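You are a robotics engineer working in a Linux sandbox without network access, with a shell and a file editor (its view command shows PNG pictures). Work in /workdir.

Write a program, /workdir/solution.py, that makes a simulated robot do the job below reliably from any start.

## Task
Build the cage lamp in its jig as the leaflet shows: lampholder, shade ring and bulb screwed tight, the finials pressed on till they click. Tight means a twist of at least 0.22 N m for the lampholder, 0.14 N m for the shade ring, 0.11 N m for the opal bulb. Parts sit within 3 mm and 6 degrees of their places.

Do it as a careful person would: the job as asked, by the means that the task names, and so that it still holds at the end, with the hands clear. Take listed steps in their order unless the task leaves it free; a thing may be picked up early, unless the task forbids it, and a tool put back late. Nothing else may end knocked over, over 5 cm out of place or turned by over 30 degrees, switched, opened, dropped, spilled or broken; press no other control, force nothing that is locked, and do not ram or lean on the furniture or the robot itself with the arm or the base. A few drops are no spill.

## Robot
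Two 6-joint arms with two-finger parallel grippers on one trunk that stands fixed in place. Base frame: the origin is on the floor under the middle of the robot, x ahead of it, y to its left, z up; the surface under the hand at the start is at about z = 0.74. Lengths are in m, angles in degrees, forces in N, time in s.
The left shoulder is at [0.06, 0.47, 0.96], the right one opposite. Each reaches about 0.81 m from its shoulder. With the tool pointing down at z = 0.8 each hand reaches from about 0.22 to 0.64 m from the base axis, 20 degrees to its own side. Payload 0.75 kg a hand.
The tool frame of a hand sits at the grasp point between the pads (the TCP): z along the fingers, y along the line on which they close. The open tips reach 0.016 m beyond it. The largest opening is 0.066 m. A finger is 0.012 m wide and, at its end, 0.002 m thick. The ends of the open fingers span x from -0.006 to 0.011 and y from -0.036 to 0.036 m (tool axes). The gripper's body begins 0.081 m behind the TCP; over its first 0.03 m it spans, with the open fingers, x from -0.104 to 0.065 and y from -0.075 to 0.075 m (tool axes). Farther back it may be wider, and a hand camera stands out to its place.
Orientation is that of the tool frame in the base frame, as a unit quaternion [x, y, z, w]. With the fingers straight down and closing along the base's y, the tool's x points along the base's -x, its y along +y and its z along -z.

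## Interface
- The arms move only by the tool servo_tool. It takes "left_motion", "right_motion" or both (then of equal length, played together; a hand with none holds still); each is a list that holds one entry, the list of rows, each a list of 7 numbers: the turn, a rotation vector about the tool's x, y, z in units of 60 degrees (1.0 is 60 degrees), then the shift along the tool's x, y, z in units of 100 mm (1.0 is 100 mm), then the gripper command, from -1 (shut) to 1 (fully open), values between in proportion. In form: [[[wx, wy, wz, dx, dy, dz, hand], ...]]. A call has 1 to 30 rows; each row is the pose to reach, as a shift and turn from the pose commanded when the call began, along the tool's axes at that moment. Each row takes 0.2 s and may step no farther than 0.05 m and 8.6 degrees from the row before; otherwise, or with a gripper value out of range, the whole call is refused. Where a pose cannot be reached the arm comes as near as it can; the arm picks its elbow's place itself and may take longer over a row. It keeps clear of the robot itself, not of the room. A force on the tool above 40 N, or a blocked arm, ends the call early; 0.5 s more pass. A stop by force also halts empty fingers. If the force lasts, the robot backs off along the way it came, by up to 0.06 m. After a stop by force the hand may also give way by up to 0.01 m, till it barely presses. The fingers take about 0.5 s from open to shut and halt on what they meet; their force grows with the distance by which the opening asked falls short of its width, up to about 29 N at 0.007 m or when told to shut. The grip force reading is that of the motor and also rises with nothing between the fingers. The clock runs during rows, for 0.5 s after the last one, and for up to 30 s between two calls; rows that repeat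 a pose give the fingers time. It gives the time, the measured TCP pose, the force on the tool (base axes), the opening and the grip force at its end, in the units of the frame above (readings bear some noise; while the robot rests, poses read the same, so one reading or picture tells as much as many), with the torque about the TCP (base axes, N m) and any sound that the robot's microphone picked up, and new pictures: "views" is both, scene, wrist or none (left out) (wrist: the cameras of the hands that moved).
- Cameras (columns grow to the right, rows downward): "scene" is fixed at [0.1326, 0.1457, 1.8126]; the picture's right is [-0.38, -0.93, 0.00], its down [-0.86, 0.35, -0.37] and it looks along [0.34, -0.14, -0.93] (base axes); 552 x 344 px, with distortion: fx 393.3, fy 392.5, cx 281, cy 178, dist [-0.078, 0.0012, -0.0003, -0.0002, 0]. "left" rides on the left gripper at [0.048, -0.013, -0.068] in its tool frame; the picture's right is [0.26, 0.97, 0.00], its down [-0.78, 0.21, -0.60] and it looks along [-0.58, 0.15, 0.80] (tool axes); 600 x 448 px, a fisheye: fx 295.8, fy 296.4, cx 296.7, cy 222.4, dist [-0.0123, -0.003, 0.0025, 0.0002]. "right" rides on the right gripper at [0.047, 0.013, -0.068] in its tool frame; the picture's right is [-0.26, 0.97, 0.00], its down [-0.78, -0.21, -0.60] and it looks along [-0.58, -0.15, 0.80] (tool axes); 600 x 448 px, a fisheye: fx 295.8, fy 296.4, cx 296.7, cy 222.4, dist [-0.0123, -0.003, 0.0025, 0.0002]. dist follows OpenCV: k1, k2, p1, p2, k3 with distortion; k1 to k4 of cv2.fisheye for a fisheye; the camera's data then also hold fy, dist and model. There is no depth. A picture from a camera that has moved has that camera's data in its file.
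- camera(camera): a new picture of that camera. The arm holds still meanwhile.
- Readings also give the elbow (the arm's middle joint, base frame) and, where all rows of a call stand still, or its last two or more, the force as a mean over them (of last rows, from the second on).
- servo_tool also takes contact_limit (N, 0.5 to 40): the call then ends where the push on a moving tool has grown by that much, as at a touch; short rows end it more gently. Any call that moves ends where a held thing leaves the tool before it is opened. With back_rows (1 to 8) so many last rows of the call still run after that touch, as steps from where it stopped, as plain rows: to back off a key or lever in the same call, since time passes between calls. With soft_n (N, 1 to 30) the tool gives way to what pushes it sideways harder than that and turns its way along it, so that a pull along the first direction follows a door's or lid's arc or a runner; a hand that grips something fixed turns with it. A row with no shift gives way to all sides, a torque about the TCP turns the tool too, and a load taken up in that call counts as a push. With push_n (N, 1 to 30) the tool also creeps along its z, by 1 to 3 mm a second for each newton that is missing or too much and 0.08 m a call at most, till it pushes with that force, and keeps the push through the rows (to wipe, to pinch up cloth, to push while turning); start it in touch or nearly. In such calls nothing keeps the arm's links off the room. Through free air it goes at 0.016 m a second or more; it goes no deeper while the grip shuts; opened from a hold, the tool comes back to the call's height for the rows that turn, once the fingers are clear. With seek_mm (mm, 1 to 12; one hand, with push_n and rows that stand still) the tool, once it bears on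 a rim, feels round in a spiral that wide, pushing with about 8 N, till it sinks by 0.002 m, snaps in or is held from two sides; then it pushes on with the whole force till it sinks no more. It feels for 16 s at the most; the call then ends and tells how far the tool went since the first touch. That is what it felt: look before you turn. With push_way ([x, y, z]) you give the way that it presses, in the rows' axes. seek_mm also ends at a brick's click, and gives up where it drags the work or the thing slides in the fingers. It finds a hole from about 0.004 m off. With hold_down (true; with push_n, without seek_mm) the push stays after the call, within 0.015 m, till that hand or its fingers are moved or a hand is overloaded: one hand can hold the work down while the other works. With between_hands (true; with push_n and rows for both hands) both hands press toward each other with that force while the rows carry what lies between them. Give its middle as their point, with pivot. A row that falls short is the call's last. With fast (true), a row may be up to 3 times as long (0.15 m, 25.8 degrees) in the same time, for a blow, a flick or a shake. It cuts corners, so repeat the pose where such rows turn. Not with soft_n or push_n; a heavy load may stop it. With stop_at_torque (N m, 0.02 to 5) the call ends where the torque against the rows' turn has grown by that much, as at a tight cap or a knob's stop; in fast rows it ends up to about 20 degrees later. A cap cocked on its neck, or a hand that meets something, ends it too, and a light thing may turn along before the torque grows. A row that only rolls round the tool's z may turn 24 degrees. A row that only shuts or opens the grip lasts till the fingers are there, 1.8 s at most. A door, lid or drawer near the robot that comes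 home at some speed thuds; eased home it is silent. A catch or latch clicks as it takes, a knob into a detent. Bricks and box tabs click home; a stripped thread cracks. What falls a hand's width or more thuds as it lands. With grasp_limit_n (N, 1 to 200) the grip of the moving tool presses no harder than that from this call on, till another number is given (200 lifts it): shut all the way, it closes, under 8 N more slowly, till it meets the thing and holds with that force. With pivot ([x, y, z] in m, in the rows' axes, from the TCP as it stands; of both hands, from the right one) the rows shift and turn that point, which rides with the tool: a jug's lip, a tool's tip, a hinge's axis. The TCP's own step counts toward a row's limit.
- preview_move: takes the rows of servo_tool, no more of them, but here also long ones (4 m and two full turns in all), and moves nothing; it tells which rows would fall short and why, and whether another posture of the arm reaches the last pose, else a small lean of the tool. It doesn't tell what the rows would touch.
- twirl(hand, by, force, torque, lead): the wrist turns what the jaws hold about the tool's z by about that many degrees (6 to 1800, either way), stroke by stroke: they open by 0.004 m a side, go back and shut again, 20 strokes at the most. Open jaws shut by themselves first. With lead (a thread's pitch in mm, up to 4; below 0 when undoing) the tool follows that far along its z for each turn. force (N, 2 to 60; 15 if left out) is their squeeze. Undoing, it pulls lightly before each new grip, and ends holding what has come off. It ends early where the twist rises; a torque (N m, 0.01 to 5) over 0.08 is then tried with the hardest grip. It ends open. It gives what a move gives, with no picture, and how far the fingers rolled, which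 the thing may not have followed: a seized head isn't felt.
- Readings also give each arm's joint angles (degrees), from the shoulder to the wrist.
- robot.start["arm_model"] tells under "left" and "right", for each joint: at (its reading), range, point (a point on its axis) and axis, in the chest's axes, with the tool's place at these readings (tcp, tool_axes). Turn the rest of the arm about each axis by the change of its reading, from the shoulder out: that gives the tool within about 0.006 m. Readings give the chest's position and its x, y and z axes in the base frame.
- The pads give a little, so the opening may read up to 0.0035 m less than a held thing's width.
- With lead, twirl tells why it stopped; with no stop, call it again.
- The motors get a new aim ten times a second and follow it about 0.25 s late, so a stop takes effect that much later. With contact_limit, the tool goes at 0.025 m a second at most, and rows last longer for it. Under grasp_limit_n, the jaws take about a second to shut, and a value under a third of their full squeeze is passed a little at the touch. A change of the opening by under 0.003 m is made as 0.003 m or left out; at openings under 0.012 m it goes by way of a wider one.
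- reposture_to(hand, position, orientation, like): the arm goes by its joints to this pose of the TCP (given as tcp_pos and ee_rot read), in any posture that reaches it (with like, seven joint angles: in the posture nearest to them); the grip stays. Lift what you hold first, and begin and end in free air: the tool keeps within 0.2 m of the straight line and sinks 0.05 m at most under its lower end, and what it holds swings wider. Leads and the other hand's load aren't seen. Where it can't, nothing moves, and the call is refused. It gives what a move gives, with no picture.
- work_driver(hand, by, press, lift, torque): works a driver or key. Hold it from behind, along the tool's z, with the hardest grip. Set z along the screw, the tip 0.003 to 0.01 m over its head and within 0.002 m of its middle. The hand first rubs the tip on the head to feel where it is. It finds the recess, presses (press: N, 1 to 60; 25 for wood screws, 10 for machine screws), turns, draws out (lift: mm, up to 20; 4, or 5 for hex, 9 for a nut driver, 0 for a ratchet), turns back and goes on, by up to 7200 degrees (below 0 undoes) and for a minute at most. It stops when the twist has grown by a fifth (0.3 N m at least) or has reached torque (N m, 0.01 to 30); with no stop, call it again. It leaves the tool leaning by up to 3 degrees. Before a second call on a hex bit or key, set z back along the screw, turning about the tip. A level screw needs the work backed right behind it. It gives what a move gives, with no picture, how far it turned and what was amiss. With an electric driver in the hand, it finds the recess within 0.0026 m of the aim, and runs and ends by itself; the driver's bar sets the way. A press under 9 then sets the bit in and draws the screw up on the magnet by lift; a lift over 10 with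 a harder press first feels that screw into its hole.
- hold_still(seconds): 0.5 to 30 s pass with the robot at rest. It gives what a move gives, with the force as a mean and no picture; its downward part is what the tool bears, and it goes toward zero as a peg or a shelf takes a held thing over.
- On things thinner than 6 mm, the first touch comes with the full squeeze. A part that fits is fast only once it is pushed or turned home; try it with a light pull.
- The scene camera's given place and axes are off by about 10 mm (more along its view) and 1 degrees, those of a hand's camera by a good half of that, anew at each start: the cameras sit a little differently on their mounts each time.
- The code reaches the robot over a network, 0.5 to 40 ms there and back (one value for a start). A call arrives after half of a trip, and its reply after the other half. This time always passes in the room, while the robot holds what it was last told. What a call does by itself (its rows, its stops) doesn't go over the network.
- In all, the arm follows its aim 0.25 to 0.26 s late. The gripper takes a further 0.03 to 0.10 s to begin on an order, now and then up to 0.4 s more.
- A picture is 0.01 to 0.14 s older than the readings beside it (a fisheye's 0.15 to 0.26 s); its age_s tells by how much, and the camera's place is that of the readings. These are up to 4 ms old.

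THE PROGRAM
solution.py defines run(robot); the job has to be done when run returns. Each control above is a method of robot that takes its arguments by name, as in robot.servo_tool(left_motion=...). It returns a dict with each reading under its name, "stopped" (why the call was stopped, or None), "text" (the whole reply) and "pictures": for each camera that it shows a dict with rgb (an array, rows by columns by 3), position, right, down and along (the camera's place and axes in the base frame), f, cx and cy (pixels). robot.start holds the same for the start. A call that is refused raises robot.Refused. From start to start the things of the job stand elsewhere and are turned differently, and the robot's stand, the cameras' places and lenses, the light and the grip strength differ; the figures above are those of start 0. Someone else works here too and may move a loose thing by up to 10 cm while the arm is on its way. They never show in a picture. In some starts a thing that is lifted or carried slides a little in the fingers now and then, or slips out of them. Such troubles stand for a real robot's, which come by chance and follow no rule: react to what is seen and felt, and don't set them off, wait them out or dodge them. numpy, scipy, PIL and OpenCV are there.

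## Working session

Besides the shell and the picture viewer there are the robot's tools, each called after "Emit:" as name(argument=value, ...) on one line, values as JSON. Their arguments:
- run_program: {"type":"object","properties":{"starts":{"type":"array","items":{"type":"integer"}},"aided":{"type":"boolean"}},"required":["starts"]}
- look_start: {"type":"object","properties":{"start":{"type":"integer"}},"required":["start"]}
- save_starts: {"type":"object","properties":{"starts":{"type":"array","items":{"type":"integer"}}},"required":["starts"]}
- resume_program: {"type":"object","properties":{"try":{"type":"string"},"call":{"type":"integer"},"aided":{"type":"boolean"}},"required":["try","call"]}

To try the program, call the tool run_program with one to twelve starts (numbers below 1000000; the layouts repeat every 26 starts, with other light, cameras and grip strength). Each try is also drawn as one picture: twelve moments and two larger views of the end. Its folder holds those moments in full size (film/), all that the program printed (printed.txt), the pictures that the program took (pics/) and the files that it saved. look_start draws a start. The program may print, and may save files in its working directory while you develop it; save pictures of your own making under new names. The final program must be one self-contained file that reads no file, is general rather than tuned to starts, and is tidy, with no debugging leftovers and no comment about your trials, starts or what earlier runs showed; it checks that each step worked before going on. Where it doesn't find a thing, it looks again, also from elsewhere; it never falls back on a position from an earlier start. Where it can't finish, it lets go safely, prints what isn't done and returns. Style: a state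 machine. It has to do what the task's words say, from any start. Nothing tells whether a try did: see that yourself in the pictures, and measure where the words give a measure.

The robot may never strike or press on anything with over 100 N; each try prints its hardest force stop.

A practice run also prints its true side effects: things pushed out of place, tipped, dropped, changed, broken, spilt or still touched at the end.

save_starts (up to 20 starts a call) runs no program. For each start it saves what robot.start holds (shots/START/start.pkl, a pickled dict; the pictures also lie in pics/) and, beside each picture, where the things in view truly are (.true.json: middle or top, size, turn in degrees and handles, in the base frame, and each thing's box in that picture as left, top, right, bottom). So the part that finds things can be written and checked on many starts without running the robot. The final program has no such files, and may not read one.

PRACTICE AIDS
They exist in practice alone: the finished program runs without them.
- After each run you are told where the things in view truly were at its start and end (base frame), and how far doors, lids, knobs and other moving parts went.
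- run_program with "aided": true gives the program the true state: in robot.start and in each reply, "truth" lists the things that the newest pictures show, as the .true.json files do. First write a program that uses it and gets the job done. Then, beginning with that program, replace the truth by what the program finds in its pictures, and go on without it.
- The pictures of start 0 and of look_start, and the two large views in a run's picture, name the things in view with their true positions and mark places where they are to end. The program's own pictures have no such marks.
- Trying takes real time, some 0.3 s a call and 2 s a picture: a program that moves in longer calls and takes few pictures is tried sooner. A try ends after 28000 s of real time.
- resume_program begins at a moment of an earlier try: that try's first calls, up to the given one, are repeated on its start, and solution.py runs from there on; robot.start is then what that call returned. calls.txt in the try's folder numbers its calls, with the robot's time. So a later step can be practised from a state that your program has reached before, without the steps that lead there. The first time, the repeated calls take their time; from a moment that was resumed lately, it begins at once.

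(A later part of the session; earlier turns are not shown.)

```bash
cd /workdir && cat src/h_find.py src/i_carry.py
```

```text
# ----------------------------------------------------------------- finding

BLACK = ((-1.05, 0.0, -0.07), (0.35, 0.1, 0.12))
BROWN = ((-0.82, 0.24, 0.12), (0.3, 0.08, 0.1))
BRASS = ((-0.55, 0.22, 0.45), (0.5, 0.15, 0.15))
WHITE = ((0.25, -0.09, -0.16), (0.14, 0.1, 0.1))

# For each kind of thing: its colour with its spread, and the turns about x that it can rest in.
LOOKS = {
    "leaflet": (WHITE, (0,)), "cord grip": (BRASS, (0, 86)), "collar": (BLACK, (0,)), "hub": (BROWN, (0,)),
    "lampholder": (WHITE, (0, 90)), "sleeve": (BRASS, (0, 90)), "shade ring": (BLACK, (0,)),
    "bulb": (WHITE, (80,)), "rib": (BLACK, (90, -90)), "hoop": (BLACK, (0,)), "finial": (BRASS, (0, 90)),
}


class Chart:
    """Maps of the table from above that show where several views see a colour at a height."""

    CELL = 0.003

    def __init__(self, views, low=(0.12, -0.74), high=(0.84, 0.6)):
        self.views, self.maps = views, {}
        self.flat = np.stack(np.meshgrid(*(np.arange(a, b, self.CELL) for a, b in zip(low, high)), indexing="ij"), -1)

    def map(self, colour, height):
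        key = colour, round(height / 0.005)
        if key not in self.maps:
            points = np.dstack([self.flat, np.full(self.flat.shape[:2], TABLE + 0.005 * key[1])])
            total, count = np.zeros((2,) + points.shape[:2], np.float32)
            for view in self.views:
                near = norm(points - view.eye, axis=-1) < 0.6
                pixels = view.project(points[near])
                shown = view.shows(pixels)
                off = (sample(view.tint, pixels) - colour[0]) / colour[1]
                total[near] += shown * np.exp(-0.5 * (off ** 2).sum(1))
                count[near] += shown
            self.maps[key] = total / (count + 0.3)
        return self.maps[key]

    def spots(self, colour, beads, level, yaws, most, taken):
        """The places and yaws at which beads cover the colour best, each with its score."""
        height = min(beads[:, 2].max() * 0.7, 0.03)
        half = int(norm(beads[:, :2], axis=1).max() / self.CELL) + 6

        def footprint(points):
            cells = np.zeros((2 * half + 1,) * 2, np.float32)
            cells[tuple(np.rint(points[:, :2].T / self.CELL).astype(int) + half)] = 1
            return cv2.morphologyEx(cells, cv2.MORPH_CLOSE, np.ones((5, 5)))

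        scores = []
        for yaw in yaws:
            points = beads @ rot(2, yaw).T
            inner = footprint(points[points[:, 2] < 0.06])
            outer = cv2.dilate(inner, np.ones((9, 9))) * (1 - cv2.dilate(footprint(points), np.ones((3, 3))))
            kernel = inner / inner.sum() - 1.3 * outer / outer.sum()
            scores.append(cv2.filter2D(self.map(colour, level + height), -1, kernel, borderType=cv2.BORDER_CONSTANT))
        best, which = np.max(scores, 0), np.argmax(scores, 0)
        peaks = np.argwhere((best == cv2.dilate(best, np.ones((9, 9)))) & (best > 0.05))
        found = [(best[i, j], pose(np.r_[self.flat[i, j], TABLE + level], rot(2, yaws[which[i, j]]))) for i, j in peaks]
        found = [spot for spot in found if not len(taken) or norm(taken[:, :2] - spot[1][:2, 3], axis=1).min() > 0.008]
        return sorted(found, key=lambda spot: -spot[0])[:most]

    def guesses(self, name, levels, most, taken):
        """Likely poses of a kind of thing that rests at one of the levels, clear of the taken spheres.
        They come in groups that differ by turns too slight to show on the chart."""
        shape, (colour, tilts) = shape_of(name), LOOKS[name]
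        found = []
        for tilt in tilts:
            rest = pose(axes=rot(0, rad(tilt)))
            if tilt:
                points = apply(rest, shape.points)
                rest = shifted(rest, -np.r_[apply(rest, shape.middle)[:2], points[:, 2].min()])
            yaws = rad(np.arange(0, 360, 15) if tilt else np.arange(-21, 22, 3) if name == "leaflet" else [0])
            turns = rad([0, 180] if tilt else [0, 15, 30, 45] if symmetry(name) == 6 else [0])
            spots = [spot for level in levels for spot in self.spots(colour, apply(rest, shape.beads), level, yaws, most, taken)]
            found += [place @ pose(axes=rot(2, turns)) @ rest for _, place in sorted(spots, key=lambda spot: -spot[0])[:most]]
        return found

    def jig_guesses(self):
        """Likely poses of the jig, from the row of rib feet beside it."""
        feet = np.vstack([np.r_[home[:2, 3], 0.04] + ring(0.003, 0, 8) for home in RIB_HOMES])
        return [place for _, place in self.spots(BLACK, feet, 0, rad(np.arange(-9, 10, 1.5)), 5, NOTHING)]


def best_views(views, point, most=5):
    seeing = [view for view in views if view.shows(view.project(point[None]))[0]]
    return sorted(seeing, key=lambda view: norm(view.eye - point))[:most]


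def try_guess(name, guess, ways, views, spheres):
    """How well a thing near a guessed pose agrees with the views, and the pose that agrees best."""
    thing = Thing(name, guess)
    views = best_views(views, thing.middle)
    if not views:
        return 0.0, guess
    fit = Fit([(thing, ways)], views, lambda _: spheres)
    return fit.support[0], fit.places[0]
# ------------------------------------------------------------------ carries

HOVER, LIFT = 0.012, 0.035


def level(millimetres, yaw=0.0, radius=0.0):
    return pose(polar(radius / 1000, yaw, millimetres / 1000), rot(2, yaw))


# The leaflet's steps: the part, the thing that takes it, its poses on that thing, and the heights
# over such a pose at which it has to get past a rim.
ASSEMBLY = {
    "cord grip": ("jig", [level(12)], (21,)),
    "collar": ("cord grip", [level(30)], (68, 55)),
    "hub": ("cord grip", [level(46)], (52, 39)),
    "lampholder": ("cord grip", [level(86)], (12,)),
    "sleeve": ("lampholder", [level(-14)], (70,)),
    "shade ring": ("lampholder", [level(36)], (20,)),
    "bulb": ("lampholder", [level(31)], (25,)),
    "rib": ("hub", [level(26, yaw, 40) for yaw in SIXTHS + rad(30)], (20,)),
    "hoop": ("hub", [level(195, rad(30))], (15.2,)),
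    "finial": ("rib", [level(175.6, 0, 28)], (10.4,)),
}
PEGS = ("cord grip", "bulb", "rib")
TIGHT = {"lampholder": 0.22, "shade ring": 0.14, "bulb": 0.11}


class Seat:
    """A place for a part: on a base, or with none on the table or in the air."""

    def __init__(self, offset, base=None, rims=(0,)):
        self.offset, self.base, self.rims = offset, base, np.array(rims) / 1000
        self.entry = self.rims[0]

    @property
    def place(self):
        return self.base.place @ self.offset if self.base else self.offset


def seats_for(name, fitted):
    """The seats for a kind of part on the things fitted so far that are still empty."""
    base_name, offsets, rims = ASSEMBLY[name]
    return [Seat(offset, base, rims) for base in fitted if base.name == base_name for offset in offsets
            if not any(t.seat and t.seat.base is base and np.array_equal(t.seat.offset, offset) for t in fitted)]


def finished_lamp(jig):
    things = [jig]
    for name in ASSEMBLY:
        things += [Thing(name, seat.place) for seat in seats_for(name, things)]
    return things[1:]


class Carry:
    """An arm takes a thing with a copy of one style of grip and leaves it at a seat with another copy."""

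    def __init__(self, cost, arm, thing, style, take, seat, leave):
        grips = thing.grips
        self.cost, self.arm, self.thing, self.seat = cost, arm, thing, seat
        self.hold, self.width = grips.poses[style, take], grips.widths[style]
        self.turn = grips.turns[leave] @ inverse(grips.turns[take])

    @property
    def goal(self):
        return self.seat.place @ self.turn


def strokes(costs):
    """For each copy of a grip, how many clockwise steps to further copies stay possible."""
    possible = [np.isfinite(np.roll(costs, k, 1)) for k in range(costs.shape[1] // 2 + 1)]
    return np.cumprod(possible, 0)[1:].sum(0)


class Carrier:
    """Finds the carries that bring one of some like things to one of some seats."""

    EASY, DETOUR = 3.0, 2.5

    def __init__(self, cell, things):
        self.cell, self.things, self.grips = cell, things, things[0].grips
        self.takes = {(arm, thing): self.take_costs(arm, thing, thing.place) for thing in things for arm in cell.arms}

    def take_costs(self, arm, thing, place):
        obstacles = Obstacles(self.cell.spheres([thing]))
        return self.grips.costs_at(arm, place, self.cell.lift_for(thing), obstacles) + self.grips.costs[:, None]

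    def leave_costs(self, arm, seat, without=()):
        obstacles = Obstacles(self.cell.spheres(without))
        costs = self.grips.costs_at(arm, seat.place, seat.entry + HOVER, obstacles)
        if seat.base and self.things[0].name in TIGHT:
            steps = strokes(costs)
            costs = np.where(steps >= 2, costs + np.clip(2 - steps / 4, 0, 2), np.inf)
        return costs + 0.8 * (1 + (seat.place @ self.grips.poses)[..., 2, 2])

    @staticmethod
    def join(arm, thing, takes, seat, leaves):
        totals = takes.min(1) + leaves.min(1)
        style = totals.argmin()
        return Carry(totals[style], arm, thing, style, takes[style].argmin(), seat, leaves[style].argmin())

    def direct(self, leaves):
        return min((self.join(arm, thing, takes, seat, costs) for (arm, thing), takes in self.takes.items()
                    for (other, seat), costs in leaves.items() if other is arm), key=lambda carry: carry.cost)

    def aside(self, most=4):
        """Carries to free spots on the table."""
        for spot in self.cell.free_spots(self.things[0].shape.radius)[:most]:
            seat = Seat(spot)
            carry = self.direct({(arm, seat): self.leave_costs(arm, seat) for arm in self.cell.arms})
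            if np.isfinite(carry.cost):
                yield carry

    def by_table(self, leaves):
        for first in self.aside():
            takes = {arm: self.take_costs(arm, first.thing, first.goal) for arm in self.cell.arms}
            then = min(self.join(arm, first.thing, takes[arm], seat, costs).cost for (arm, seat), costs in leaves.items())
            if np.isfinite(then):
                return first.cost + then, [first]
        return np.inf, []

    def by_hand(self, leaves):
        """Two carries that meet in the air, where one hand takes the thing from the other."""
        grips, chance = self.grips, np.random.default_rng(3)
        axes = Rotation.random(1500, random_state=3).as_matrix()
        places = pose(chance.normal([0.3, 0, 1.03], [0.06, 0.12, 0.05], (1500, 3)) - axes @ self.things[0].shape.middle, axes)
        obstacles = Obstacles(self.cell.spheres(self.things))

        def cheapest(table, arm):
            rows = [(costs[style].min(), key, style, costs[style].argmin()) for (own, key), costs in table.items()
                    if own is arm for style in np.flatnonzero(np.isfinite(costs).any(1))]
            return sorted(rows, key=lambda row: row[0])[:60]

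        def hands(style, copy):
            hold, opening = grips.poses[style, copy], grips.opening(grips.widths[style])
            return np.vstack([placed(backed(hold, back), hand_balls(opening)) for back in (0, STAND_OFF / 2, STAND_OFF)])

        pairs = sorted(((a[0] + b[0], giver, a[1:], b[1:], copy) for giver in self.cell.arms
                        for a in cheapest(self.takes, giver) for b in cheapest(leaves, giver.other)
                        for copy in range(0, len(grips.turns), 3)), key=lambda pair: pair[0])
        best, tried = (np.inf, []), 0
        for cost, giver, (thing, style, take), (seat, next_style, leave), copy in pairs[:3000]:
            if cost > best[0] or tried > 25:
                break
            one, two = hands(style, take), hands(next_style, copy)
            if (norm(one[:, None, :3] - two[:, :3], axis=-1) - one[:, 3:] - two[:, 3]).min() < 0.008:
                continue
            tried += 1
            postures = [arm.linkage.joints(np.array([places @ hold, backed(places @ hold, STAND_OFF)])) for arm, hold in
                        ((giver, grips.poses[style, take]), (giver.other, grips.poses[next_style, copy]))]
            costs = cost + sum(strain(q).max(0) for q in postures) + 0.3 * (1 - axes[:, 2, 2])
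            for k in np.argsort(costs)[:8]:
                if costs[k] >= best[0]:
                    break
                one, two = (arm.spheres(q[:, k], OPEN).reshape(-1, 4) for arm, q in zip((giver, giver.other), postures))
                links = two[two[:, 3] > 0.04]
                if (obstacles.gaps(np.vstack([one, two, thing.spheres(places[k])]), headroom=3).min() > 0.03
                        and (norm(one[:, None, :3] - links[:, :3], axis=-1) - one[:, 3:] - links[:, 3]).min() > 0.02):
                    best = costs[k], [Carry(cost, giver, thing, style, take, Seat(places[k]), take),
                                      Carry(cost, giver.other, thing, next_style, copy, seat, leave)]
        return best

    def plan(self, seats):
        leaves = {(arm, seat): self.leave_costs(arm, seat, self.things) for seat in seats for arm in self.cell.arms}
        carry = self.direct(leaves)
        if carry.cost < self.EASY:
            return [carry]
        cost, carries = (self.by_hand if self.things[0].name in ("rib", "bulb", "cord grip") else self.by_table)(leaves)
        if cost + self.DETOUR < carry.cost:
            return carries
        if np.isinf(carry.cost):
            raise Setback(f"no way was found to carry the {self.things[0].name}")
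        return [carry]
```

```bash
cd /workdir && cat src/j_cell.py src/k_job.py
```

```text
# -------------------------------------------------------------------- cell

# Poses of a hand over the table: x, distance to its own side, z, and inward yaw and lean.
SURVEY = [(0.44, 0.42, 1.06, -5, -8), (0.42, 0.52, 1.04, 80, 10), (0.46, 0.24, 1.07, 20, 0),
          (0.38, 0.10, 1.04, -70, -12), (0.29, 0.14, 1.04, 5, -5), (0.42, 0.06, 1.03, 45, 25)]
PARK = (0.27, 0.42, 1.07, 20, 0)


def posture(side, x, y, z, yaw, lean):
    s = SIDES[side]
    return backward(side, pose([x, -s * y, z], tool_axes(s * rad(yaw), rad(lean))))


class Cell:
    """The robot and what it knows of the things on the table."""

    def __init__(self, robot):
        self.robot, self.things, self.heard = robot, [], ""
        self.floor = 0.96
        self.arms = [Arm(self, side) for side in SIDES]
        for arm in self.arms:
            arm.read(robot.start)
            arm.linkage.mount = inverse(told_pose(robot.start, arm.side)) @ told_camera(robot.start["pictures"][arm.side])

    def call(self, name, **arguments):
        reply = getattr(self.robot, name)(**arguments)
        for arm in self.arms:
            arm.read(reply)
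        self.heard += " ".join(line for line in reply["text"].splitlines() if not line.startswith(("left", "right", "chest", "time")))
        return reply

    def look(self, arm):
        return View(arm, self.robot.camera(camera=arm.side)["pictures"][arm.side])

    def named(self, name):
        return [thing for thing in self.things if thing.name == name]

    @property
    def jig(self):
        return self.named("jig")[0]

    @property
    def fitted(self):
        return [self.jig] + [thing for thing in self.things if thing.seat]

    def spheres(self, without=()):
        return np.vstack([PEDESTALS] + [thing.spheres() for thing in self.things if thing not in without])

    def lift_for(self, thing):
        """How far a thing has to rise to come free."""
        return LIFT

    def free_spots(self, radius):
        """Clear places on the table that both hands reach, best first."""
        spots = apply(self.jig.place, np.stack(np.meshgrid(np.arange(-0.19, 0.12, 0.02), np.arange(-0.3, 0.4, 0.02), 0), -1).reshape(-1, 3))
        room = cKDTree(self.spheres()[:, :2]).query(spots[:, :2])[0] - radius
        reach = np.max([norm(spots[:, :2] - shoulder(side)[:2], axis=1) for side in SIDES], 0)
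        costs = np.maximum(reach, 0.58) - np.minimum(room, 0.07) - 0.7 * np.minimum(norm(spots - self.jig.place[:3, 3], axis=1), 0.2)
        return [pose(spots[k]) for k in np.argsort(costs) if room[k] > 0.03]

    def path_to(self, arm, goal, margin=0.022):
        without = [own.load for own in self.arms]
        return route(arm, goal, Obstacles(np.vstack([self.spheres(without), arm.other.spheres()]), self.floor), margin)

    def go(self, arm, goal, then=()):
        """Takes an arm to a posture. The other arm makes room for that and for the postures to follow."""
        other, idle = arm.other, posture(arm.other.side, *PARK)
        movable = not other.load and travel(other.q, idle) > 0.03
        crowded = Obstacles(other.spheres(), 0).gaps(arm.spheres(np.array([goal, *then]))).min() < 0.02
        path = None if crowded and movable else self.path_to(arm, goal)
        if path is None and movable:
            self.go_alone(other, idle)
        self.go_alone(arm, goal, path)

    def go_alone(self, arm, goal, path=None):
        for margin in (0.022, 0.008, 0.002):
            path = self.path_to(arm, goal, margin) if path is None else path
        if path is None:
            raise Setback(f"no path was found for the {arm.side} arm")
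        arm.follow(path, 0.035 if arm.load else 0.045)
        arm.learn(goal)

    def watch(self, arm, points, spared=NOTHING, **wishes):
        """Views of the points by an empty hand that keeps clear of the spared spheres: one, or none."""
        screens = np.vstack([self.spheres(), arm.other.spheres(loaded=False)])
        for _, goal in viewpoints(arm, points, Obstacles(np.vstack([screens, spared])), screens, **wishes)[:3]:
            if travel(goal, arm.q) < 0.001:
                if arm.opening < OPEN:
                    arm.move_fingers(OPEN)
                return [self.look(arm)]
            path = self.path_to(arm, goal)
            if path is not None:
                arm.opening = OPEN
                self.go_alone(arm, goal, path)
                return [self.look(arm)]
        return []

    def measure(self, guesses, views):
        return Fit(guesses, views, lambda thing: self.spheres([thing]), 0.001)

    def chart(self, views):
        corners = apply(self.jig.place, oblong(-0.235, 0.33, -0.64, 0.64, 0))[:, :2]
        return Chart(views, corners.min(0), corners.max(0))

    def candidates(self, name, chart, levels, most, ways):
        """Poses for a kind of thing that is not placed yet, each with its support, best first."""
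        spheres = self.spheres()
        taken = self.spheres(self.named("racks") if max(levels) else ())
        found = [max((try_guess(name, guess, ways, chart.views, spheres) for guess in group), key=lambda fit: fit[0])
                 for group in chart.guesses(name, levels, most, taken)]
        return sorted(found, key=lambda fit: -fit[0] * (0.85 + 0.15 * fit[1][2, 2]))

    def adopt(self, name, found, count=1):
        """Adds things at the best of the found poses that are sure enough and apart."""
        for support, place in found:
            thing = Thing(name, place)
            if (support > thing.sure and len(self.named(name)) < count
                    and all(norm(thing.middle - like.middle) > 0.014 for like in self.named(name))):
                self.things.append(thing)

    def scan(self):
        """Views of the whole table from both hands, which are calibrated on them."""
        left, right = self.arms
        views = []
        for arm, stops in ((right, SURVEY[::-1]), (left, SURVEY)):
            for stop in stops:
                self.go(arm, posture(arm.side, *stop))
                views.append(self.look(arm))
        return views

    def take_stock(self, views):
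        """Finds the jig, the racks, the leaflet and the parts."""
        calibrate(views, 0.002, 20)
        calibrate(views, 0.0015, 6)
        self.things = []
        self.adopt("jig", sorted((try_guess("jig", guess, freedom(0.004, spin=1.5), views, NOTHING)
                                  for guess in Chart(views, (0.25, -0.4), (0.7, 0.7)).jig_guesses()), key=lambda fit: -fit[0]))
        if not self.things:
            raise Setback("the jig was not found")
        jig, racks = self.jig, Thing("racks", self.jig.place)
        calibrate(views, 0.00125, 3, [apply(jig.place, corners.reshape(-1, 3) / 1000) for corners in RAISED])
        racks.place = self.measure([(racks, freedom(0.002, spin=0.7))], views).places[0]
        jig.place = try_guess("jig", racks.place, freedom(0.001), views, NOTHING)[1]
        self.things.append(racks)
        chart, home = self.chart(views), racks.place
        self.adopt("leaflet", self.candidates("leaflet", chart, [0], 2, freedom(0.012, 1, 2)))
        self.adopt("rib", [try_guess("rib", home @ t, freedom(0.002, 1, 2, 0.001), views, self.spheres()) for t in RIB_HOMES], 6)
        self.adopt("cord grip", [try_guess("cord grip", home @ GRIP_HOME, freedom(0.002, 1, 5), views, self.spheres())])
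        self.adopt("bulb", [try_guess("bulb", home @ BULB_HOME, freedom(0.002, 2, lift=0.002), views, self.spheres())])
        for name, height in (("hub", 0), ("hoop", 0.012), ("collar", 0), ("shade ring", 0.024), ("sleeve", 0), ("bulb", 0),
                             ("lampholder", 0.024), ("finial", 0)):
            count = 6 if name == "finial" else 1
            if not self.named(name):
                self.adopt(name, self.candidates(name, chart, [height], count + 1 + count // 3, resting(name, 0.004)), count)
        self.floor = TABLE
# ------------------------------------------------------------ state machine

class Job:
    """Each state is a method that does one piece of the work and returns the next state."""

    def __init__(self, robot, cell=None):
        self.cell = cell or Cell(robot)
        self.carries, self.tidied = [], []

    def run(self, state):
        while state:
            state = self.step(state)

    def step(self, state):
        return state()

    @property
    def carry(self):
        return self.carries[0]

    def survey(self):
        cell = self.cell
        for arm in cell.arms:
            arm.take_aim()
        cell.take_stock(cell.scan())
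        return self.tidy

    def tidy(self):
        """Moves parts away from the jig that the growing lamp would put out of reach."""
        cell, order = self.cell, list(ASSEMBLY)
        lamp = finished_lamp(cell.jig)
        for thing in cell.things:
            if thing.name in order[3:] and thing not in self.tidied and norm((thing.middle - cell.jig.middle)[:2]) < 0.19:
                self.tidied.append(thing)
                earlier = order[:order.index(thing.name)]
                gone = [thing] + [other for other in cell.things if other.name in earlier]
                obstacles = Obstacles(np.vstack([cell.spheres(gone)] + [part.spheres() for part in lamp if part.name in earlier]))
                if min(thing.grips.costs_at(arm, thing.place, LIFT, obstacles).min() for arm in cell.arms) > 1.8:
                    self.carries = list(islice(Carrier(cell, [thing]).aside(), 1))
                    if self.carries:
                        return self.fetch
        return self.choose

    def choose(self):
        """Picks the leaflet's next step and plans its carries."""
        cell = self.cell
        for name in ASSEMBLY:
            seats = seats_for(name, cell.fitted)
            if seats:
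                loose = [thing for thing in cell.named(name) if not thing.seat]
                if not loose:
                    raise Setback(f"no {name} is in sight")
                self.carries = Carrier(cell, loose).plan(seats)
                return self.fetch
        return self.finish

    def fetch(self):
        """Brings the hand in front of the thing and looks whether it is still there."""
        cell, arm, thing = self.cell, self.carry.arm, self.carry.thing
        tool = thing.place @ self.carry.hold
        arm.opening = Grips.opening(self.carry.width)
        cell.go(arm, arm.joints(backed(tool, STAND_OFF)), arm.joints([tool, raised(tool, cell.lift_for(thing))]))
        ways = freedom(0.002, 2, 2, 0.002) if arm.other.load is thing else resting(thing.name, 0.002)
        fit = cell.measure([(thing, ways)], [cell.look(arm)])
        if fit.support[0] < 0.4:
            raise Setback(f"the {thing.name} is not where it was")
        thing.place = fit.places[0]
        return self.grasp

    def grasp(self):
        cell, carry, arm, thing = self.cell, self.carry, self.carry.arm, self.carry.thing
        place, giver = thing.place, arm.other if arm.other.load is thing else None
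        if giver:
            giver.grip = inverse(giver.tool) @ place
        arm.settle(place @ carry.hold, thing.middle, 0.0015, 0.002)
        arm.move_fingers(0, grasp_limit_n=200)
        if not -0.005 < arm.width - carry.width < 0.003 or arm.width < 0.0006:
            raise Setback(f"the fingers missed the {thing.name}")
        off = inverse(place @ carry.hold) @ arm.tool
        arm.take(thing, inverse(carry.hold @ pose(off[:3, 3] * [1, 0, 1], rot(1, rotvec(off[:3, :3])[1]))))
        if giver:
            giver.let_go()
        else:
            arm.slide(raised(arm.tool, cell.lift_for(thing)))
        return self.bring

    def bring(self):
        """Carries the thing to a point over its seat, or to where the other hand takes it."""
        cell, carry, arm = self.cell, self.carry, self.carry.arm
        if len(self.carries) > 1:
            cell.go(arm, arm.joints(carry.goal @ inverse(arm.grip)))
            self.carries.pop(0)
            return self.fetch
        cell.go(arm, arm.joints(self.tool_at(carry.seat.entry + HOVER)), arm.joints([self.tool_at(0), backed(self.tool_at(0), STAND_OFF)]))
        return self.align if carry.seat.base else self.set_down

    def tool_at(self, height):
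        """The pose of the tool at which its load is a height over its seat."""
        return self.carry.goal @ pose(height * UP) @ inverse(self.carry.arm.grip)

    def set_down(self):
        arm, thing = self.carry.arm, self.carry.thing
        arm.slide(self.tool_at(-0.003), 0.008)
        arm.let_go()
        thing.place = self.carry.goal
        return self.tidy

    def align(self):
        """Measures the held part against the lamp, from its own hand and from the other one."""
        cell, carry, arm, thing = self.cell, self.carry, self.carry.arm, self.carry.thing
        base, mouth = carry.seat.base, apply(carry.goal, carry.seat.entry * UP)
        views = [cell.look(arm)]
        points = np.vstack([apply(part.place, part.shape.points) for part in (thing, base)])
        points = points[np.argsort(norm(points - mouth, axis=1))[np.int32(np.linspace(0, 1, 70, endpoint=False) ** 2 * len(points))]]
        spared = arm.spheres(arm.joints([self.tool_at(0), backed(self.tool_at(0), STAND_OFF)]), OPEN).reshape(-1, 4)
        views += cell.watch(arm.other, points, spared, beside=views[0].eye)
        loose = freedom(0.0007, 0.7, 1, 0.0003) if base.seat else freedom()
        marks = [(mark, freedom()) for mark in cell.fitted if mark is not base and mark.name in ("jig", "hub")]
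        fit = cell.measure([(thing, freedom(0.002, 2, 2, 0.002)), (base, loose)] + marks, views)
        if min(fit.support[0], 1) < thing.sure:
            raise Setback(f"the {thing.name} is not seen in the hand")
        base.place = fit.places[1]
        arm.take(thing, inverse(arm.tool) @ fit.places[0])
        return self.insert

    def insert(self):
        """Lowers the part past each rim on its way; where it catches, it is rubbed about till it sinks."""
        carry, arm, thing = self.carry, self.carry.arm, self.carry.thing
        for rim in carry.seat.rims:
            self.pass_rim(rim)
        if thing.name in TIGHT:
            return self.screw
        arm.slide(self.tool_at(-0.006), 0.008)
        return self.release

    def pass_rim(self, rim):
        carry, arm, thing = self.carry, self.carry.arm, self.carry.thing
        mouth = apply(carry.goal, rim * UP)
        if self.height > rim + 0.006:
            arm.slide(self.tool_at(rim + 0.003), 0.01)
            arm.learn(arm.joints(self.tool_at(rim + 0.003)))
        arm.slide(self.tool_at(rim - 0.006), 0.004)
        outward = heading(mouth - shoulder(arm.side))
        play = 0.02 * (mouth[2] - TABLE - 0.033)
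        for swing, twist in ((0, 0), (180, 0), (40, 3), (220, -3), (-40, -3), (140, 3)):
            if self.height < rim - 0.003:
                return
            tool = turned(self.tool_at(rim), (not thing.round) * rad(twist) * UP, mouth)
            stroke = np.array([-0.0025, 0.003 + play]) * (1 if thing.name in PEGS else -1)
            arm.rock(tool, mouth, polar(1, outward + rad(swing)), stroke, rad(4), 3.5)
        if self.height > rim - 0.003:
            raise Setback(f"the {thing.name} did not go in")

    def release(self):
        carry, arm, thing = self.carry, self.carry.arm, self.carry.thing
        arm.let_go()
        thing.seat, thing.place = carry.seat, carry.goal
        return self.verify

    def verify(self):
        cell, carry, arm, thing = self.cell, self.carry, self.carry.arm, self.carry.thing
        fit = cell.measure([(thing, freedom(0.001, 1.5, 3, 0.003)), (cell.jig, freedom())], [cell.look(own) for own in cell.arms])
        thing.place = fit.places[0]
        return self.choose

    @property
    def height(self):
        """How far the carried thing is over its seat."""
        return (inverse(self.carry.goal) @ self.carry.thing.place)[2, 3]

    def finish(self):
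        for arm in self.cell.arms:
            self.cell.go(arm, posture(arm.side, *PARK))


def run(robot):
    job = Job(robot)
    job.run(job.survey)
```

```bash
cd /workdir && cat exp/x_screw.py exp/rec.py mkdev.sh mk.sh dev.py showfit.py ins.py sub.py mock.py tune.py; ls runs exp; df -h . | tail -1; nproc; free -g
```

```text
def _screw(self):
    cell, carry, arm, thing = self.cell, self.carry, self.carry.arm, self.carry.thing
    grips = thing.grips; seat = carry.seat.place
    style = np.abs(grips.poses - carry.hold).sum((2, 3)).min(1).argmin()
    costs = grips.costs_at(arm, seat, 0.012, Obstacles(np.vstack([cell.spheres([thing]), arm.other.spheres()])))[style]
    ok = costs < 3; steps = strokes(np.where(ok, costs, np.inf)[None])[0]; first = np.argmax(np.where(ok, steps - 0.1 * costs, -9)); n = steps[first]
    _log('costs', _f(costs), first, n)
    now = inverse(seat) @ arm.tool; k0 = np.argmin([apart(h, now)[1] for h in grips.poses[style]])
    phi = rad(15) * wrap(k0 - first, 24) ; phi = phi if phi < rad(40) else phi - 2 * np.pi
    hold = grips.poses[style, first]
    def tool(phi, h): return seat @ pose(h * UP, rot(2, phi)) @ hold
    def hgt(): return (inverse(seat) @ arm.tool @ inverse(hold))[2, 3]
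    def ang(): t = inverse(seat) @ arm.tool @ inverse(hold); return heading(t[:3, 0])
    def peek(tag):
        v = [cell.look(a) for a in cell.arms]; p = thing.place; cell.measure([(thing, freedom(0.001, 1.5, 3, 0.003)), (carry.seat.base, freedom(0.001, 1, 0, 0.0005)), (cell.jig, freedom())], v)
    peek('start'); total = 0; end = -rad(15) * n; after = 0
    for stroke in range(24):
        while phi > end + 0.01:
            h = hgt(); to = max(end, phi - rad(_R['cfg'].get('step', 45)))
            arm.bear([tool(a, h) for a in np.linspace(phi, to, int((phi - to) / rad(7)) + 2)[1:]], 3)
            total += phi - to; phi = to
            _log('    turned %.0f h %.1f lag %.1f Tz %.2f grip %s' % (np.degrees(total), hgt() * 1e3, np.degrees(wrap(ang() - phi)), arm.torque[2], _R['reply'][arm.side + '_gripper_force']))
            if abs(arm.torque[2]) > 0.35: after += 1
            if after >= _R['cfg'].get('after', 1): break
        h = hgt(); arm.load = None; arm.move_fingers(Grips.opening(carry.width)); thing.place = seat @ pose(h * UP)
        if stroke % 3 == 0 or after: peek('')
        if after >= _R['cfg'].get('after', 1): break
        arm.follow(arm.joints([tool(a, h) for a in np.linspace(phi, 0, 14)]), 0.045); phi = 0
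        arm.move_fingers(0)
    thing.seat, thing.place = carry.seat, carry.goal
    arm.let_go()
    return self.verify
_screw.__name__ = 'screw'; Job.screw = _screw
# ---- dev recorder (not part of the final program)
import re as _re, pickle as _pk, os as _os, glob as _gl, json as _js, time as _tm, traceback as _tb
np.set_printoptions(linewidth=200, suppress=True, precision=2)
_R = dict(n=0, last=0, t=0.0, robot=None, job=None, reply=None, fits=0, index=[], log=None, truth=None)
class _Pickler(_pk.Pickler):
    def persistent_id(s, o):
        if isinstance(o, type) and globals().get(o.__name__) is o: return ('c', o.__name__)
        if o is _R['robot'] and o is not None: return ('r',)
class _Unpickler(_pk.Unpickler):
    def persistent_load(s, p): return globals()[p[1]] if p[0] == 'c' else _R['robot']
def _dump(o, f):
    with open(f, 'wb') as h: _Pickler(h, 4).dump(o)
def _load(f):
    with open(f, 'rb') as h: return _Unpickler(h).load()
View.__getstate__ = lambda s: {k: v for k, v in s.__dict__.items() if k not in ('rgb', 'free', 'tint')}
def _vset(s, d): s.__dict__.update(d); s.rgb = np.asarray(s.picture['rgb'], np.float32)
View.__setstate__ = _vset
def _log(*a):
    if _R['log']: print(*a, file=_R['log'], flush=True)
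def _f(v, k=1, d=1): return '[' + ' '.join('%.*f' % (d, x * k) for x in np.ravel(v)) + ']'
def _rel(job, arm):
    if not job.carries: return ''
    c = job.carry
    if c.arm is not arm: return ''
    try:
        t = (inverse(c.goal) @ arm.load.place) if arm.load else inverse(c.thing.place @ c.hold) @ arm.tool
        if arm.load: return 'seat' + _f(arm.load.place[:3, 3] - c.goal[:3, 3], 1e3) + _f(np.degrees(c.goal[:3, :3] @ rotvec(t[:3, :3])))
        return 'hold' + _f(t[:3, 3], 1e3) + _f(np.degrees(rotvec(t[:3, :3])))
    except Exception as e: return repr(e)
class _Robot:
    def __init__(s, r): s.r = r; s.start = r.start; s.Refused = r.Refused
    def __getattr__(s, name):
        f = getattr(s.r, name)
        def call(**k):
            r = f(**k); _R['n'] += 1
            if 'time_s' in r: _R.update(last=_R['n'], t=r['time_s'], reply=r)
            if r.get('truth'): _R['truth'] = r['truth']
            _R['pending'] = (name, k, r)
            if name == 'camera': _log('  %d camera %s' % (_R['n'], k.get('camera')))
            return r
        return call
_call0 = Cell.call
def _call(s, name, **k):
    r = _call0(s, name, **k)
    sides = [a for a in s.arms if a.side + '_motion' in k or k.get('hand') == a.side]
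    extra = ' '.join(l for l in r['text'].splitlines() if not l.startswith(('left_', 'right_', 'chest', 'time')))
    for a in sides or s.arms:
        _log('  %d %.1fs %s %s%s %s %s w%.1f F%s T%s %s %s' % (_R['n'], r['time_s'], name[:5], a.side[0], len(k[a.side + '_motion'][0]) if a.side + '_motion' in k else '',
             ''.join('%s=%s ' % (x, y) for x, y in k.items() if x not in ('left_motion', 'right_motion', 'hand', 'position', 'orientation', 'like')), _rel(_R['job'], a), a.width * 1e3, _f(a.force, 1, 0), _f(a.torque, 1, 2), r['stopped'] or '', _re.sub(r"\w+ joints allow a turn[^]]*]", "", extra)[:300]))
    return r
Cell.call = _call
_measure0 = Cell.measure
def _measure(s, guesses, views, *a, **k):
    before = [t.place.copy() for t, _ in guesses]
    fit = _measure0(s, guesses, views, *a, **k); _R['fits'] += 1
    name = 'fit/%04d_%d_%s.pkl' % (_R['n'], _R['fits'], guesses[0][0].name.replace(' ', ''))
    if len(views) < 8: _dump(dict(cell=s, guesses=guesses, views=views, places=fit.places, drifts=fit.drifts, truth=_R['truth']), name)
    _log('  FIT', name[4:-4], len(views), ' | '.join('%s %.2f/%d d%s%s e%s' % (t.name, su, se, _f(p[:3, 3] - b[:3, 3], 1e3), _f(np.degrees(rotvec(p[:3, :3] @ b[:3, :3].T))), _f(np.r_[d[:3] * 1e3, np.degrees(d[3:])])) if np.any(w) else '%s %.2f' % (t.name, su)
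         for (t, w), su, se, p, b, d in zip(guesses, fit.support, fit.seen, fit.places, before, fit.doubt)), 'drift', _f(fit.drifts, 1e3))
    return fit
Cell.measure = _measure
_step0 = Job.step
def _step(s, state):
    what = s.carry.thing.name if s.carries else ''
    name = 'ck/%04d_%02d_%s.pkl' % (_R['last'], len(_R['index']) % 100, state.__name__)
    _dump((s, state.__name__), name)
    r = _R['reply']; _R['index'].append((_os.path.abspath(name), state.__name__, _R['last'], _R['t'], np.r_[r['left_tcp_pos'], r['right_tcp_pos'], r['left_width'], r['right_width']]))
    _pk.dump(_R['index'], open('ck/index.pkl', 'wb'))
    _log('%s %s (call %d, %.0fs, cpu %.0f)' % (state.__name__.upper(), what, _R['last'], _R['t'], _tm.process_time()))
    stop = _R['cfg'].get('stop')
    if stop and state.__name__ == stop[0] and (len(stop) < 2 or what == stop[1]) and (len(stop) < 3 or sum(t.name == what and t.seat is not None for t in s.cell.things) >= stop[2]): return None
    nxt = _step0(s, state)
    if state.__name__ in ('choose', 'tidy') and s.carries and nxt and nxt.__name__ == 'fetch':
        _log('  PLAN', ' + '.join('%s %s cost %.1f lean %d>%d' % (k.thing.name, k.arm.side, k.cost, np.degrees(np.arccos(-(k.thing.place @ k.hold)[2, 2])), np.degrees(np.arccos(-(k.goal @ k.hold)[2, 2]))) for k in s.carries))
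    return nxt
Job.step = _step
_learn0 = Arm.learn
def _learn(s, goal):
    with open('learn.pkl', 'ab') as h: _pk.dump((s.side, s.load.name if s.load else '', goal, s.q, s.middle, _R['n']), h)
    _learn0(s, goal)
Arm.learn = _learn
_stock0 = Cell.take_stock
def _stock(s, views, *a, **k):
    _dump(dict(cell=s, views=views), 'survey%d.pkl' % _R['n']); _stock0(s, views, *a, **k)
    _log('  STOCK', ' '.join('%s%s' % (t.name, _f(t.middle, 1e3, 0)) for t in s.things))
Cell.take_stock = _stock
_setback0 = Setback.__init__
def _setback(s, *a): _setback0(s, *a); _log('  SETBACK', *a)
Setback.__init__ = _setback
def run(robot):
    for d in ('ck', 'fit'): _os.makedirs(d, exist_ok=True)
    r = _R['robot'] = _Robot(robot); _R['log'] = open('log.txt', 'w'); _R['reply'] = st = robot.start
    _R['cfg'] = cfg = _js.load(open('/workdir/cfg.json'))
    try:
        if st['time_s'] > 0.5:
            now = np.r_[st['left_tcp_pos'], st['right_tcp_pos'], st['left_width'], st['right_width']]
            rows = [row for f in sorted(_gl.glob('/workdir/runs/*/ck/index.pkl')) if cfg.get('try', '') in f for row in _pk.load(open(f, 'rb')) if row[1] in cfg.get('state', row[1])]
            row = min(rows, key=lambda row: round(norm(row[4] - now) * 1e3 + abs(row[3] - st['time_s']) * 0.1, 2))
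            print('resume', row[0], row[3], st['time_s'], norm(row[4] - now)); _R.update(n=row[2], last=row[2], t=st['time_s'])
            job, state = _load(row[0]); _R['job'] = job
            for a in job.cell.arms: a.read(st)
            for k, v in Job(None, job.cell).__dict__.items(): job.__dict__.setdefault(k, v)
            job.run(getattr(job, cfg.get('enter', state)))
        else:
            job = _R['job'] = Job(r); job.run(job.survey)
    except Exception:
        _log(_tb.format_exc()); print(_tb.format_exc()[-700:])
    print('ended at call', _R['n'], 'time %.0f' % _R['t'], 'fitted', sum(t.seat is not None for t in _R['job'].cell.things))
#!/bin/bash
# mkdev.sh 'cfg json' [extra files] -> solution.py with the recorder
cd /workdir; echo "${1:-{\}}" > cfg.json; shift; ./mk.sh src/[a-y]_*.py "$@" exp/rec.py; python -m py_compile solution.py
#!/bin/bash
# mk.sh files... -> solution.py
cd /workdir; python - "$@" <<'P'
import sys
open('solution.py','w').write('\n\n'.join(open(f).read().rstrip('\n')+'\n' for f in sys.argv[1:]))
P
import glob,pickle,time,sys,os
for f in sorted(glob.glob('/workdir/src/[a-y]_*.py')): exec(compile(open(f).read(),f,'exec'))
np.set_printoptions(linewidth=220,suppress=True,precision=2)
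def old_views(run,links,tags=None):
    L=[o for o in pickle.load(open(run+'/log.pkl','rb')) if o['pictures'] and 'time_s' in o and (tags is None or o['tag'] in tags)]
    for s,l in links.items():
        if l.mount is None:
            m=[inverse(told_pose(o,s))@told_camera(o['pictures'][s]) for o in L if o['side']==s]
            l.mount=pose(np.mean([a[:3,3] for a in m],0),Rotation.from_matrix([a[:3,:3] for a in m]).mean().as_matrix())
    V=[]
    for o in L:
        v=View(links[o['side']],o['pictures'][o['side']],o[o['side']+'_width']); v.o=o; V.append(v)
    return V
def show_err(l):
    e=l.errors; print(l.side,'off',np.degrees(e[:6]),'tilt',np.degrees(e[6:8]),'shift',e[8:11]*1e3,'cam',np.degrees(e[11:14]),e[14:]*1e3)
def plane(v,o,u,w,half,size=500,gamma=0.7,tick=0.01,hw=None):
    """picture of plane through o; u right, w up"""
    hw=hw or half; n=int(size*hw/half)
    a=(np.arange(n)+0.5)/n*2*hw-hw; b=(np.arange(size)+0.5)/size*2*half-half
    P=np.array(o)+a[None,:,None]*np.array(u)-b[:,None,None]*np.array(w)
    px=v.project(P).astype(np.float32); im=cv2.remap(v.rgb,px,None,cv2.INTER_CUBIC)
    im=np.ascontiguousarray((255*(np.clip(im,0,255)/255)**gamma).astype(np.uint8)[...,::-1]); ov=im.copy()
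    for k in range(-int(max(half,hw)/tick),int(max(half,hw)/tick)+1):
        x=int((k*tick+hw)/(2*hw)*n); y=int((half-k*tick)/(2*half)*size); c=(0,0,255) if k==0 else (255,100,0)
        cv2.line(ov,(x,0),(x,size),c); cv2.line(ov,(0,y),(n,y),c)
        if k%(1 if half/tick<7 else 2)==0:
            cv2.putText(im,'%g'%round(k*tick*1e3),(x+2,12),0,0.4,(0,120,0)); cv2.putText(im,'%g'%round(k*tick*1e3),(2,y-2),0,0.4,(0,120,0))
    return cv2.addWeighted(im,0.7,ov,0.3,0)
def grid(ims,cols,out='/workdir/v/a.png'):
    h=max(i.shape[0] for i in ims); w=max(i.shape[1] for i in ims)
    ims=[np.pad(i,((0,h-i.shape[0]),(0,w-i.shape[1]),(0,0))) for i in ims]
    while len(ims)%cols: ims.append(ims[0]*0)
    cv2.imwrite(out,np.vstack([np.hstack(ims[i:i+cols]) for i in range(0,len(ims),cols)]))
def boxc(lo,hi): return np.array([[x,y,z] for x in (lo[0],hi[0]) for y in (lo[1],hi[1]) for z in (lo[2],hi[2])])
def cal0():
    links,nud=pickle.load(open('/workdir/cal0.pkl','rb')); V=old_views('/workdir/runs/003_start0',links,['look'])
    for v,n in zip(V,nud): v.nudge=n; v.locate()
    return links,V
def top(v,c,half,**k): return plane(v,c,[0,-1,0],[1,0,0],half,**k)
def side(v,c,half,**k):
    d=unit((np.array(c)-v.eye)*[1,1,0]); return plane(v,c,np.cross(d,UP),UP,half,**k)
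class T0:
    def __init__(s,shape,place): s.shape,s.place=shape,place
NONE=np.zeros((0,4))
def overlay(v,things,half=None,size=600,centre=None,gamma=0.7,spheres=NONE,draw=True,robot=False):
    c=v.project(apply(things[0].place,things[0].shape.middle) if centre is None else np.array(centre))
    if half is None: half=1.15*things[0].shape.radius*v.focal[0]/norm(v.eye-apply(things[0].place,things[0].shape.middle))+6
    k=size/2/half; M=np.array([[-k,0,size/2+k*c[0]],[0,-k,size/2+k*c[1]]])
    im=cv2.warpAffine(v.rgb,M,(size,size),flags=cv2.INTER_CUBIC)
    im=np.ascontiguousarray((255*(np.clip(im,0,255)/255)**gamma).astype(np.uint8)[...,::-1])
    if draw:
      for t in things:
        tr=Trace(v,t,t.place,spheres(t) if callable(spheres) else spheres,4,600); a=tr.agreement(np.zeros(len(tr.points)),1.2).max(1,initial=0)/np.where(tr.outline,1,.5)
        for p,o,g in zip(tr.pixels@M[:,:2].T+M[:,2],tr.outline,a):
            cv2.circle(im,(int(p[0]*8),int(p[1]*8)),10,((0,255,0) if g>0.4 else (0,0,255)) if o else (255,200,0),-1,cv2.LINE_AA,3)
    if robot:
        for s in v.robot:
            d=norm(s[:3]-v.eye)
            if d<s[3]*1.2 or (s[:3]-v.eye)@v.camera[:3,2]<0.2*d: continue
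            p=M@np.r_[v.project(s[:3]),1]; cv2.circle(im,(int(p[0]),int(p[1])),int(k*v.focal[0]*np.arcsin(s[3]/d)),(255,0,255),1,cv2.LINE_AA)
    return im
import json
class Fake:
    pass
def survey(run,cal=True):
    if isinstance(run,int): run=sorted(glob.glob('/workdir/runs/*_start%d/log.pkl'%run),key=lambda f:'007' not in f and '008' not in f)[0][:-8]
    L=pickle.load(open(run+'/log.pkl','rb')); c=Fake(); c.arms=[Arm(c,k) for k in SIDES]; V=[]
    for a in c.arms:
        m=[inverse(told_pose(o,a.side))@told_camera(o['pictures'][a.side]) for o in L if o['side']==a.side]
        a.linkage.mount=pose(np.mean([x[:3,3] for x in m],0),Rotation.from_matrix([x[:3,:3] for x in m]).mean().as_matrix())
    done=cal and os.path.exists(run+'/cal.pkl')
    if done:
        err,nud=pickle.load(open(run+'/cal.pkl','rb'))
        for a,e in zip(c.arms,err): a.linkage.errors=e
    for o in L:
        for a in c.arms: a.read(o)
        a=c.arms[o['side']=='right']; V.append(View(a,o['pictures'][a.side]))
    if done:
        for v,n in zip(V,nud): v.nudge=n; v.locate()
    elif cal:
        for cell,reach in ((0.002,20),(0.0015,6),(0.00125,3)): n=calibrate(V,cell,reach)
        print(run,n)
        pickle.dump(([a.linkage.errors for a in c.arms],[v.nudge for v in V]),open(run+'/cal.pkl','wb'))
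    return c,V
def truth(n):
    T={}
    for f in glob.glob('/workdir/shots/%d/pics/*.true.json'%(n%26)):
        d=json.load(open(f))
        for t in (d if isinstance(d,list) else d['things']): T[(t['name'],tuple(t['centre']))]=t
    return list(T.values())
def bgr(v,gamma=0.8): return np.ascontiguousarray((255*(np.clip(v.rgb,0,255)/255)**gamma).astype(np.uint8)[::-1,::-1,::-1])
RUNS=[0,2,3,4,7,8,9,10,16,19,21,23]
from dev import *
exec(compile(open('/workdir/exp/rec.py').read().split('class _Robot')[0],'rec','exec'))
def loadfit(pat): return _load(sorted(glob.glob('/workdir/runs/'+pat))[-1])
def pics(d,k=0,size=450,half=None,centre=None,draw=True,gamma=.7):
    c=d['cell']; old=[t.place for t,_ in d['guesses']]
    for (t,_),p in zip(d['guesses'],d['places']): t.place=p
    T=[t for t,_ in d['guesses']]; T=T[k:]+T[:k]
    out=[overlay(v,T,half=half,size=size,centre=centre,spheres=lambda t:c.spheres([t]),draw=draw,gamma=gamma) for v in d['views']]
    for (t,_),p in zip(d['guesses'],old): t.place=p
    return out
if __name__=='__main__':
    ims=[]
    for p in sys.argv[1:]: ims+=pics(loadfit(p))
    grid(ims,min(len(ims),4 if len(ims)>6 else 3 if len(ims)>4 else len(ims)))
import sys,re,glob
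# summary of inserts: ins.py RUNPREFIX
for f in sorted(glob.glob('/workdir/runs/%s*/log.txt'%sys.argv[1])):
    L=open(f).read().split('\n'); out=[]
    for i,l in enumerate(L):
        if l.startswith('INSERT'):
            h=[]
            for m in L[i+1:]:
                if m[:1].isupper(): break
                g=re.search(r'servo [lr](\d+) .*seat\[(\S+) (\S+) (\S+)\]',m)
                if g: h.append(('R' if int(g[1])>=17 else '')+'%.0f'%float(g[4]))
                if 'SETBACK' in m: h.append('FAIL')
            out.append(l.split(' (')[0][7:11]+':'+','.join(h))
    print(f.split('/')[3],' '.join(out))
def sub(f,*pairs):
    f='/workdir/'+f; s=open(f).read()
    for a,b in zip(pairs[::2],pairs[1::2]):
        assert s.count(a)==1,(f,a,s.count(a)); s=s.replace(a,b)
    open(f,'w').write(s)
from dev import *
import traceback
class Robot:
    """kinematic stand-in: the arms follow their aims exactly"""
    def __init__(s):
        s.t=0; s.calls=0; s.pics=0; s.cmd={k:forward(k,posture(k,*PARK)) for k in SIDES}; s.w={k:.066 for k in SIDES}; s.job=None
        s.start=s.reply(); s.start['pictures']={k:s.pic(k) for k in SIDES}
    def mount(s,k):
        g=SIDES[k]; return pose([.048,.013*g,-.068],Rotation.from_matrix(np.array([[-.26*g,.97,0],[-.78,-.21*g,-.6],[-.58,-.15*g,.8]]).T).as_matrix())
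    def now(s,k):
        q=backward(k,s.cmd[k]); 
        if s.job: q=q-[a for a in s.job.cell.arms if a.side==k][0].middle
        return forward(k,q)
    def pic(s,k):
        c=s.now(k)@s.mount(k)
        return dict(position=c[:3,3],right=c[:3,0],down=c[:3,1],along=c[:3,2],f=295.8,fy=296.4,cx=296.7,cy=222.4,dist=[-.0123,-.003,.0025,.0002],rgb=np.zeros((448,600,3),np.uint8))
    def reply(s):
        r=dict(stopped=None,text='',time_s=s.t); s.calls+=1
        for k in SIDES:
            t=s.now(k); r.update({k+'_tcp_pos':t[:3,3],k+'_ee_rot':Rotation.from_matrix(t[:3,:3]).as_quat(),k+'_width':s.w[k],k+'_ft_force':[0,0,0],k+'_torque':[0,0,0]})
        return r
    def camera(s,camera): s.pics+=1; return dict(pictures={camera:s.pic(camera)})
    def reposture_to(s,hand,position,orientation,like): s.cmd[hand]=pose(position,Rotation.from_quat(orientation).as_matrix()); s.t+=.8; return s.reply()
    def servo_tool(s,**k):
        for side in SIDES:
            if side+'_motion' in k:
                rows=np.array(k[side+'_motion'][0]); assert len(rows)<=30 and np.isfinite(rows).all(); r=rows[-1]
                s.cmd[side]=s.cmd[side]@pose(r[3:6]*.1,turn(r[:3]*rad(60))); s.t+=.2*len(rows)+.5
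                w=(r[6]+1)/2*.066
                s.w[side]=w if w>0 else (s.w[side] if s.shut.get(side) else s.job.carry.width-.002); s.shut[side]=w==0
        return s.reply()
    shut={}
class FakeFit:
    def __init__(s,guesses,views):
        s.places=[t.place for t,_ in guesses]; s.support=[.8]*len(guesses); s.seen=[100]*len(guesses); s.doubt=[np.zeros(6)]*len(guesses)
Cell.measure=lambda s,g,v:FakeFit(g,v)
def mock(n,verbose=True,hook=None):
    r=Robot(); job=Job(r); r.job=job; c=job.cell
    c.things=[Thing(a,b) for a,b in pickle.load(open('/workdir/shots/%d/found.pkl'%n,'rb'))]; c.floor=TABLE
    for a in c.arms: a.read(r.reply()); a.take_aim()
    state=job.tidy; Job.height=-1; t0=time.time(); line=''
    while state:
        t1=time.time(); name=state.__name__
        try: state=state()
        except Setback as e:
            print(n,'SETBACK in',name,e); break
        if verbose and name in('choose','tidy') and state==job.fetch:
            def d(k):
                a=k.thing.place@k.hold; b=k.goal@k.hold
                return '%s%.1f(%d>%d)'%(k.arm.side[0],k.cost,np.degrees(np.arccos(-a[2,2])),np.degrees(np.arccos(-b[2,2])))
            line+=' %s:%s%s'%(job.carry.thing.name[:4],'+'.join(d(k) for k in job.carries),'' if job.carries[-1].seat.base else '*')
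        if hook: hook(job,name)
        if time.time()-t1>4: line+=' [%s %.0fs]'%(name,time.time()-t1)
    print(n,c.jig.place[:2,3],'cpu %.0f sim %.0f calls %d pics %d'%(time.time()-t0,r.t,r.calls,r.pics),line,flush=True)
    return job
if __name__=='__main__':
    for n in sys.argv[1:]: mock(int(n))
from showfit import *
from showfit import _load
def tune(name,make,p0,cases,ways=None,rounds=4,prior=1.5,fixed=()):
    """Gauss-Newton on shape parameters; cases = (views, place, spheres, ways)"""
    keys=[k for k in p0 if k not in fixed]; p=dict(p0); cases=[list(c) for c in cases]
    for r in range(rounds):
        S=make(**p); SHAPES[name]=lambda:S; shape_of.cache_clear(); N=np.eye(len(keys))/prior**2; g=np.array([(p0[k]-p[k]) for k in keys])/prior**2; sup=[]
        dP=[]
        for k in keys:
            for h in (1e-3,-1e-3):
                S2=make(**{**p,k:p[k]+h})
                if len(S2.points)==len(S.points): break
            dP.append((S2.points-S.points)/h)
        dP=np.array(dP); tree=cKDTree(S.points)
        for c in cases:
            V,place,sph,w=c; t=Thing(name,place); f=Fit([(t,w)],V,lambda _:sph,0.0007); c[1]=place=f.places[0]; sup.append(f.support[0]); W=telling(t,w)
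            A=[];b=[];ww=[]
            for n,v in enumerate(V):
                tr=Trace(v,t,place,sph,6,900); idx=tree.query(apply(inverse(place),tr.points))[1]; off=tr.slide@f.drifts[n]
                fits=tr.agreement(off,2.0 if r<rounds-2 else 1.2); wt=0.3*tr.strengths*fits/(fits.sum(1,keepdims=True)+.1); m=wt.sum(1)
                D=np.zeros((len(idx),3*len(V))); D[:,3*n:3*n+3]=tr.slide*.0007
                A.append(np.c_[np.einsum('kni,ni->nk',dP[:,idx]@place[:3,:3].T,tr.slide),tr.slopes@W,D]); b.append((wt*tr.steps).sum(1)/(m+1e-9)); ww.append(m)
            A,b,ww=np.vstack(A),np.concatenate(b),np.concatenate(ww); H=A.T@(A*ww[:,None]); h=A.T@(ww*b); K=len(keys); Hn=H[K:,K:]+np.eye(len(H)-K)
            N+=H[:K,:K]-H[:K,K:]@np.linalg.solve(Hn,H[K:,:K]); g+=h[:K]-H[:K,K:]@np.linalg.solve(Hn,h[K:])
        d=np.linalg.solve(N,g); sd=np.sqrt(np.diag(np.linalg.inv(N)))
        for k,x in zip(keys,d): p[k]+=x
        print('%.3f'%np.mean(sup),' '.join('%s=%.2f(%.2f)'%(k,p[k],s) for k,s in zip(keys,sd)))
    return p,cases
def cases_for(name,pats,ways):
    out=[]
    for pat in pats:
        for f in sorted(glob.glob('/workdir/runs/'+pat)):
            d=_load(f); c=d['cell']
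            for (t,_),pl in zip(d['guesses'],d['places']):
                if t.name==name and len(d['views'])>1: out.append((d['views'],pl,c.spheres([t]),ways))
    return out
def show(name,cases,size=400,cols=4,**k):
    grid([overlay(v,[Thing(name,pl)],size=size,spheres=sph,**k) for V,pl,sph,_ in cases for v in V],cols)
exp:
base.py
e1.py
e2.py
e3.py
m1.py
m2.py
m3.py
mos.py
rec.py
s1.py
t_find.py
x_screw.py

runs:
003_start0
004_start0
005_start0
006_start0
006_start5
007_start0
007_start10
007_start16
007_start19
007_start2
007_start21
007_start23
007_start3
007_start4
007_start7
007_start8
007_start9
008_start0
008_start10
008_start19
008_start4
009_start10
009_start4
010_start4
011_start0
011_start10
011_start21
011_start4
/dev/vda        252G  2.3G   79G   3% /
2
               total        used        free      shared  buff/cache   available
Mem:               3           0           3           0           0           3
Swap:              0           0           0
```

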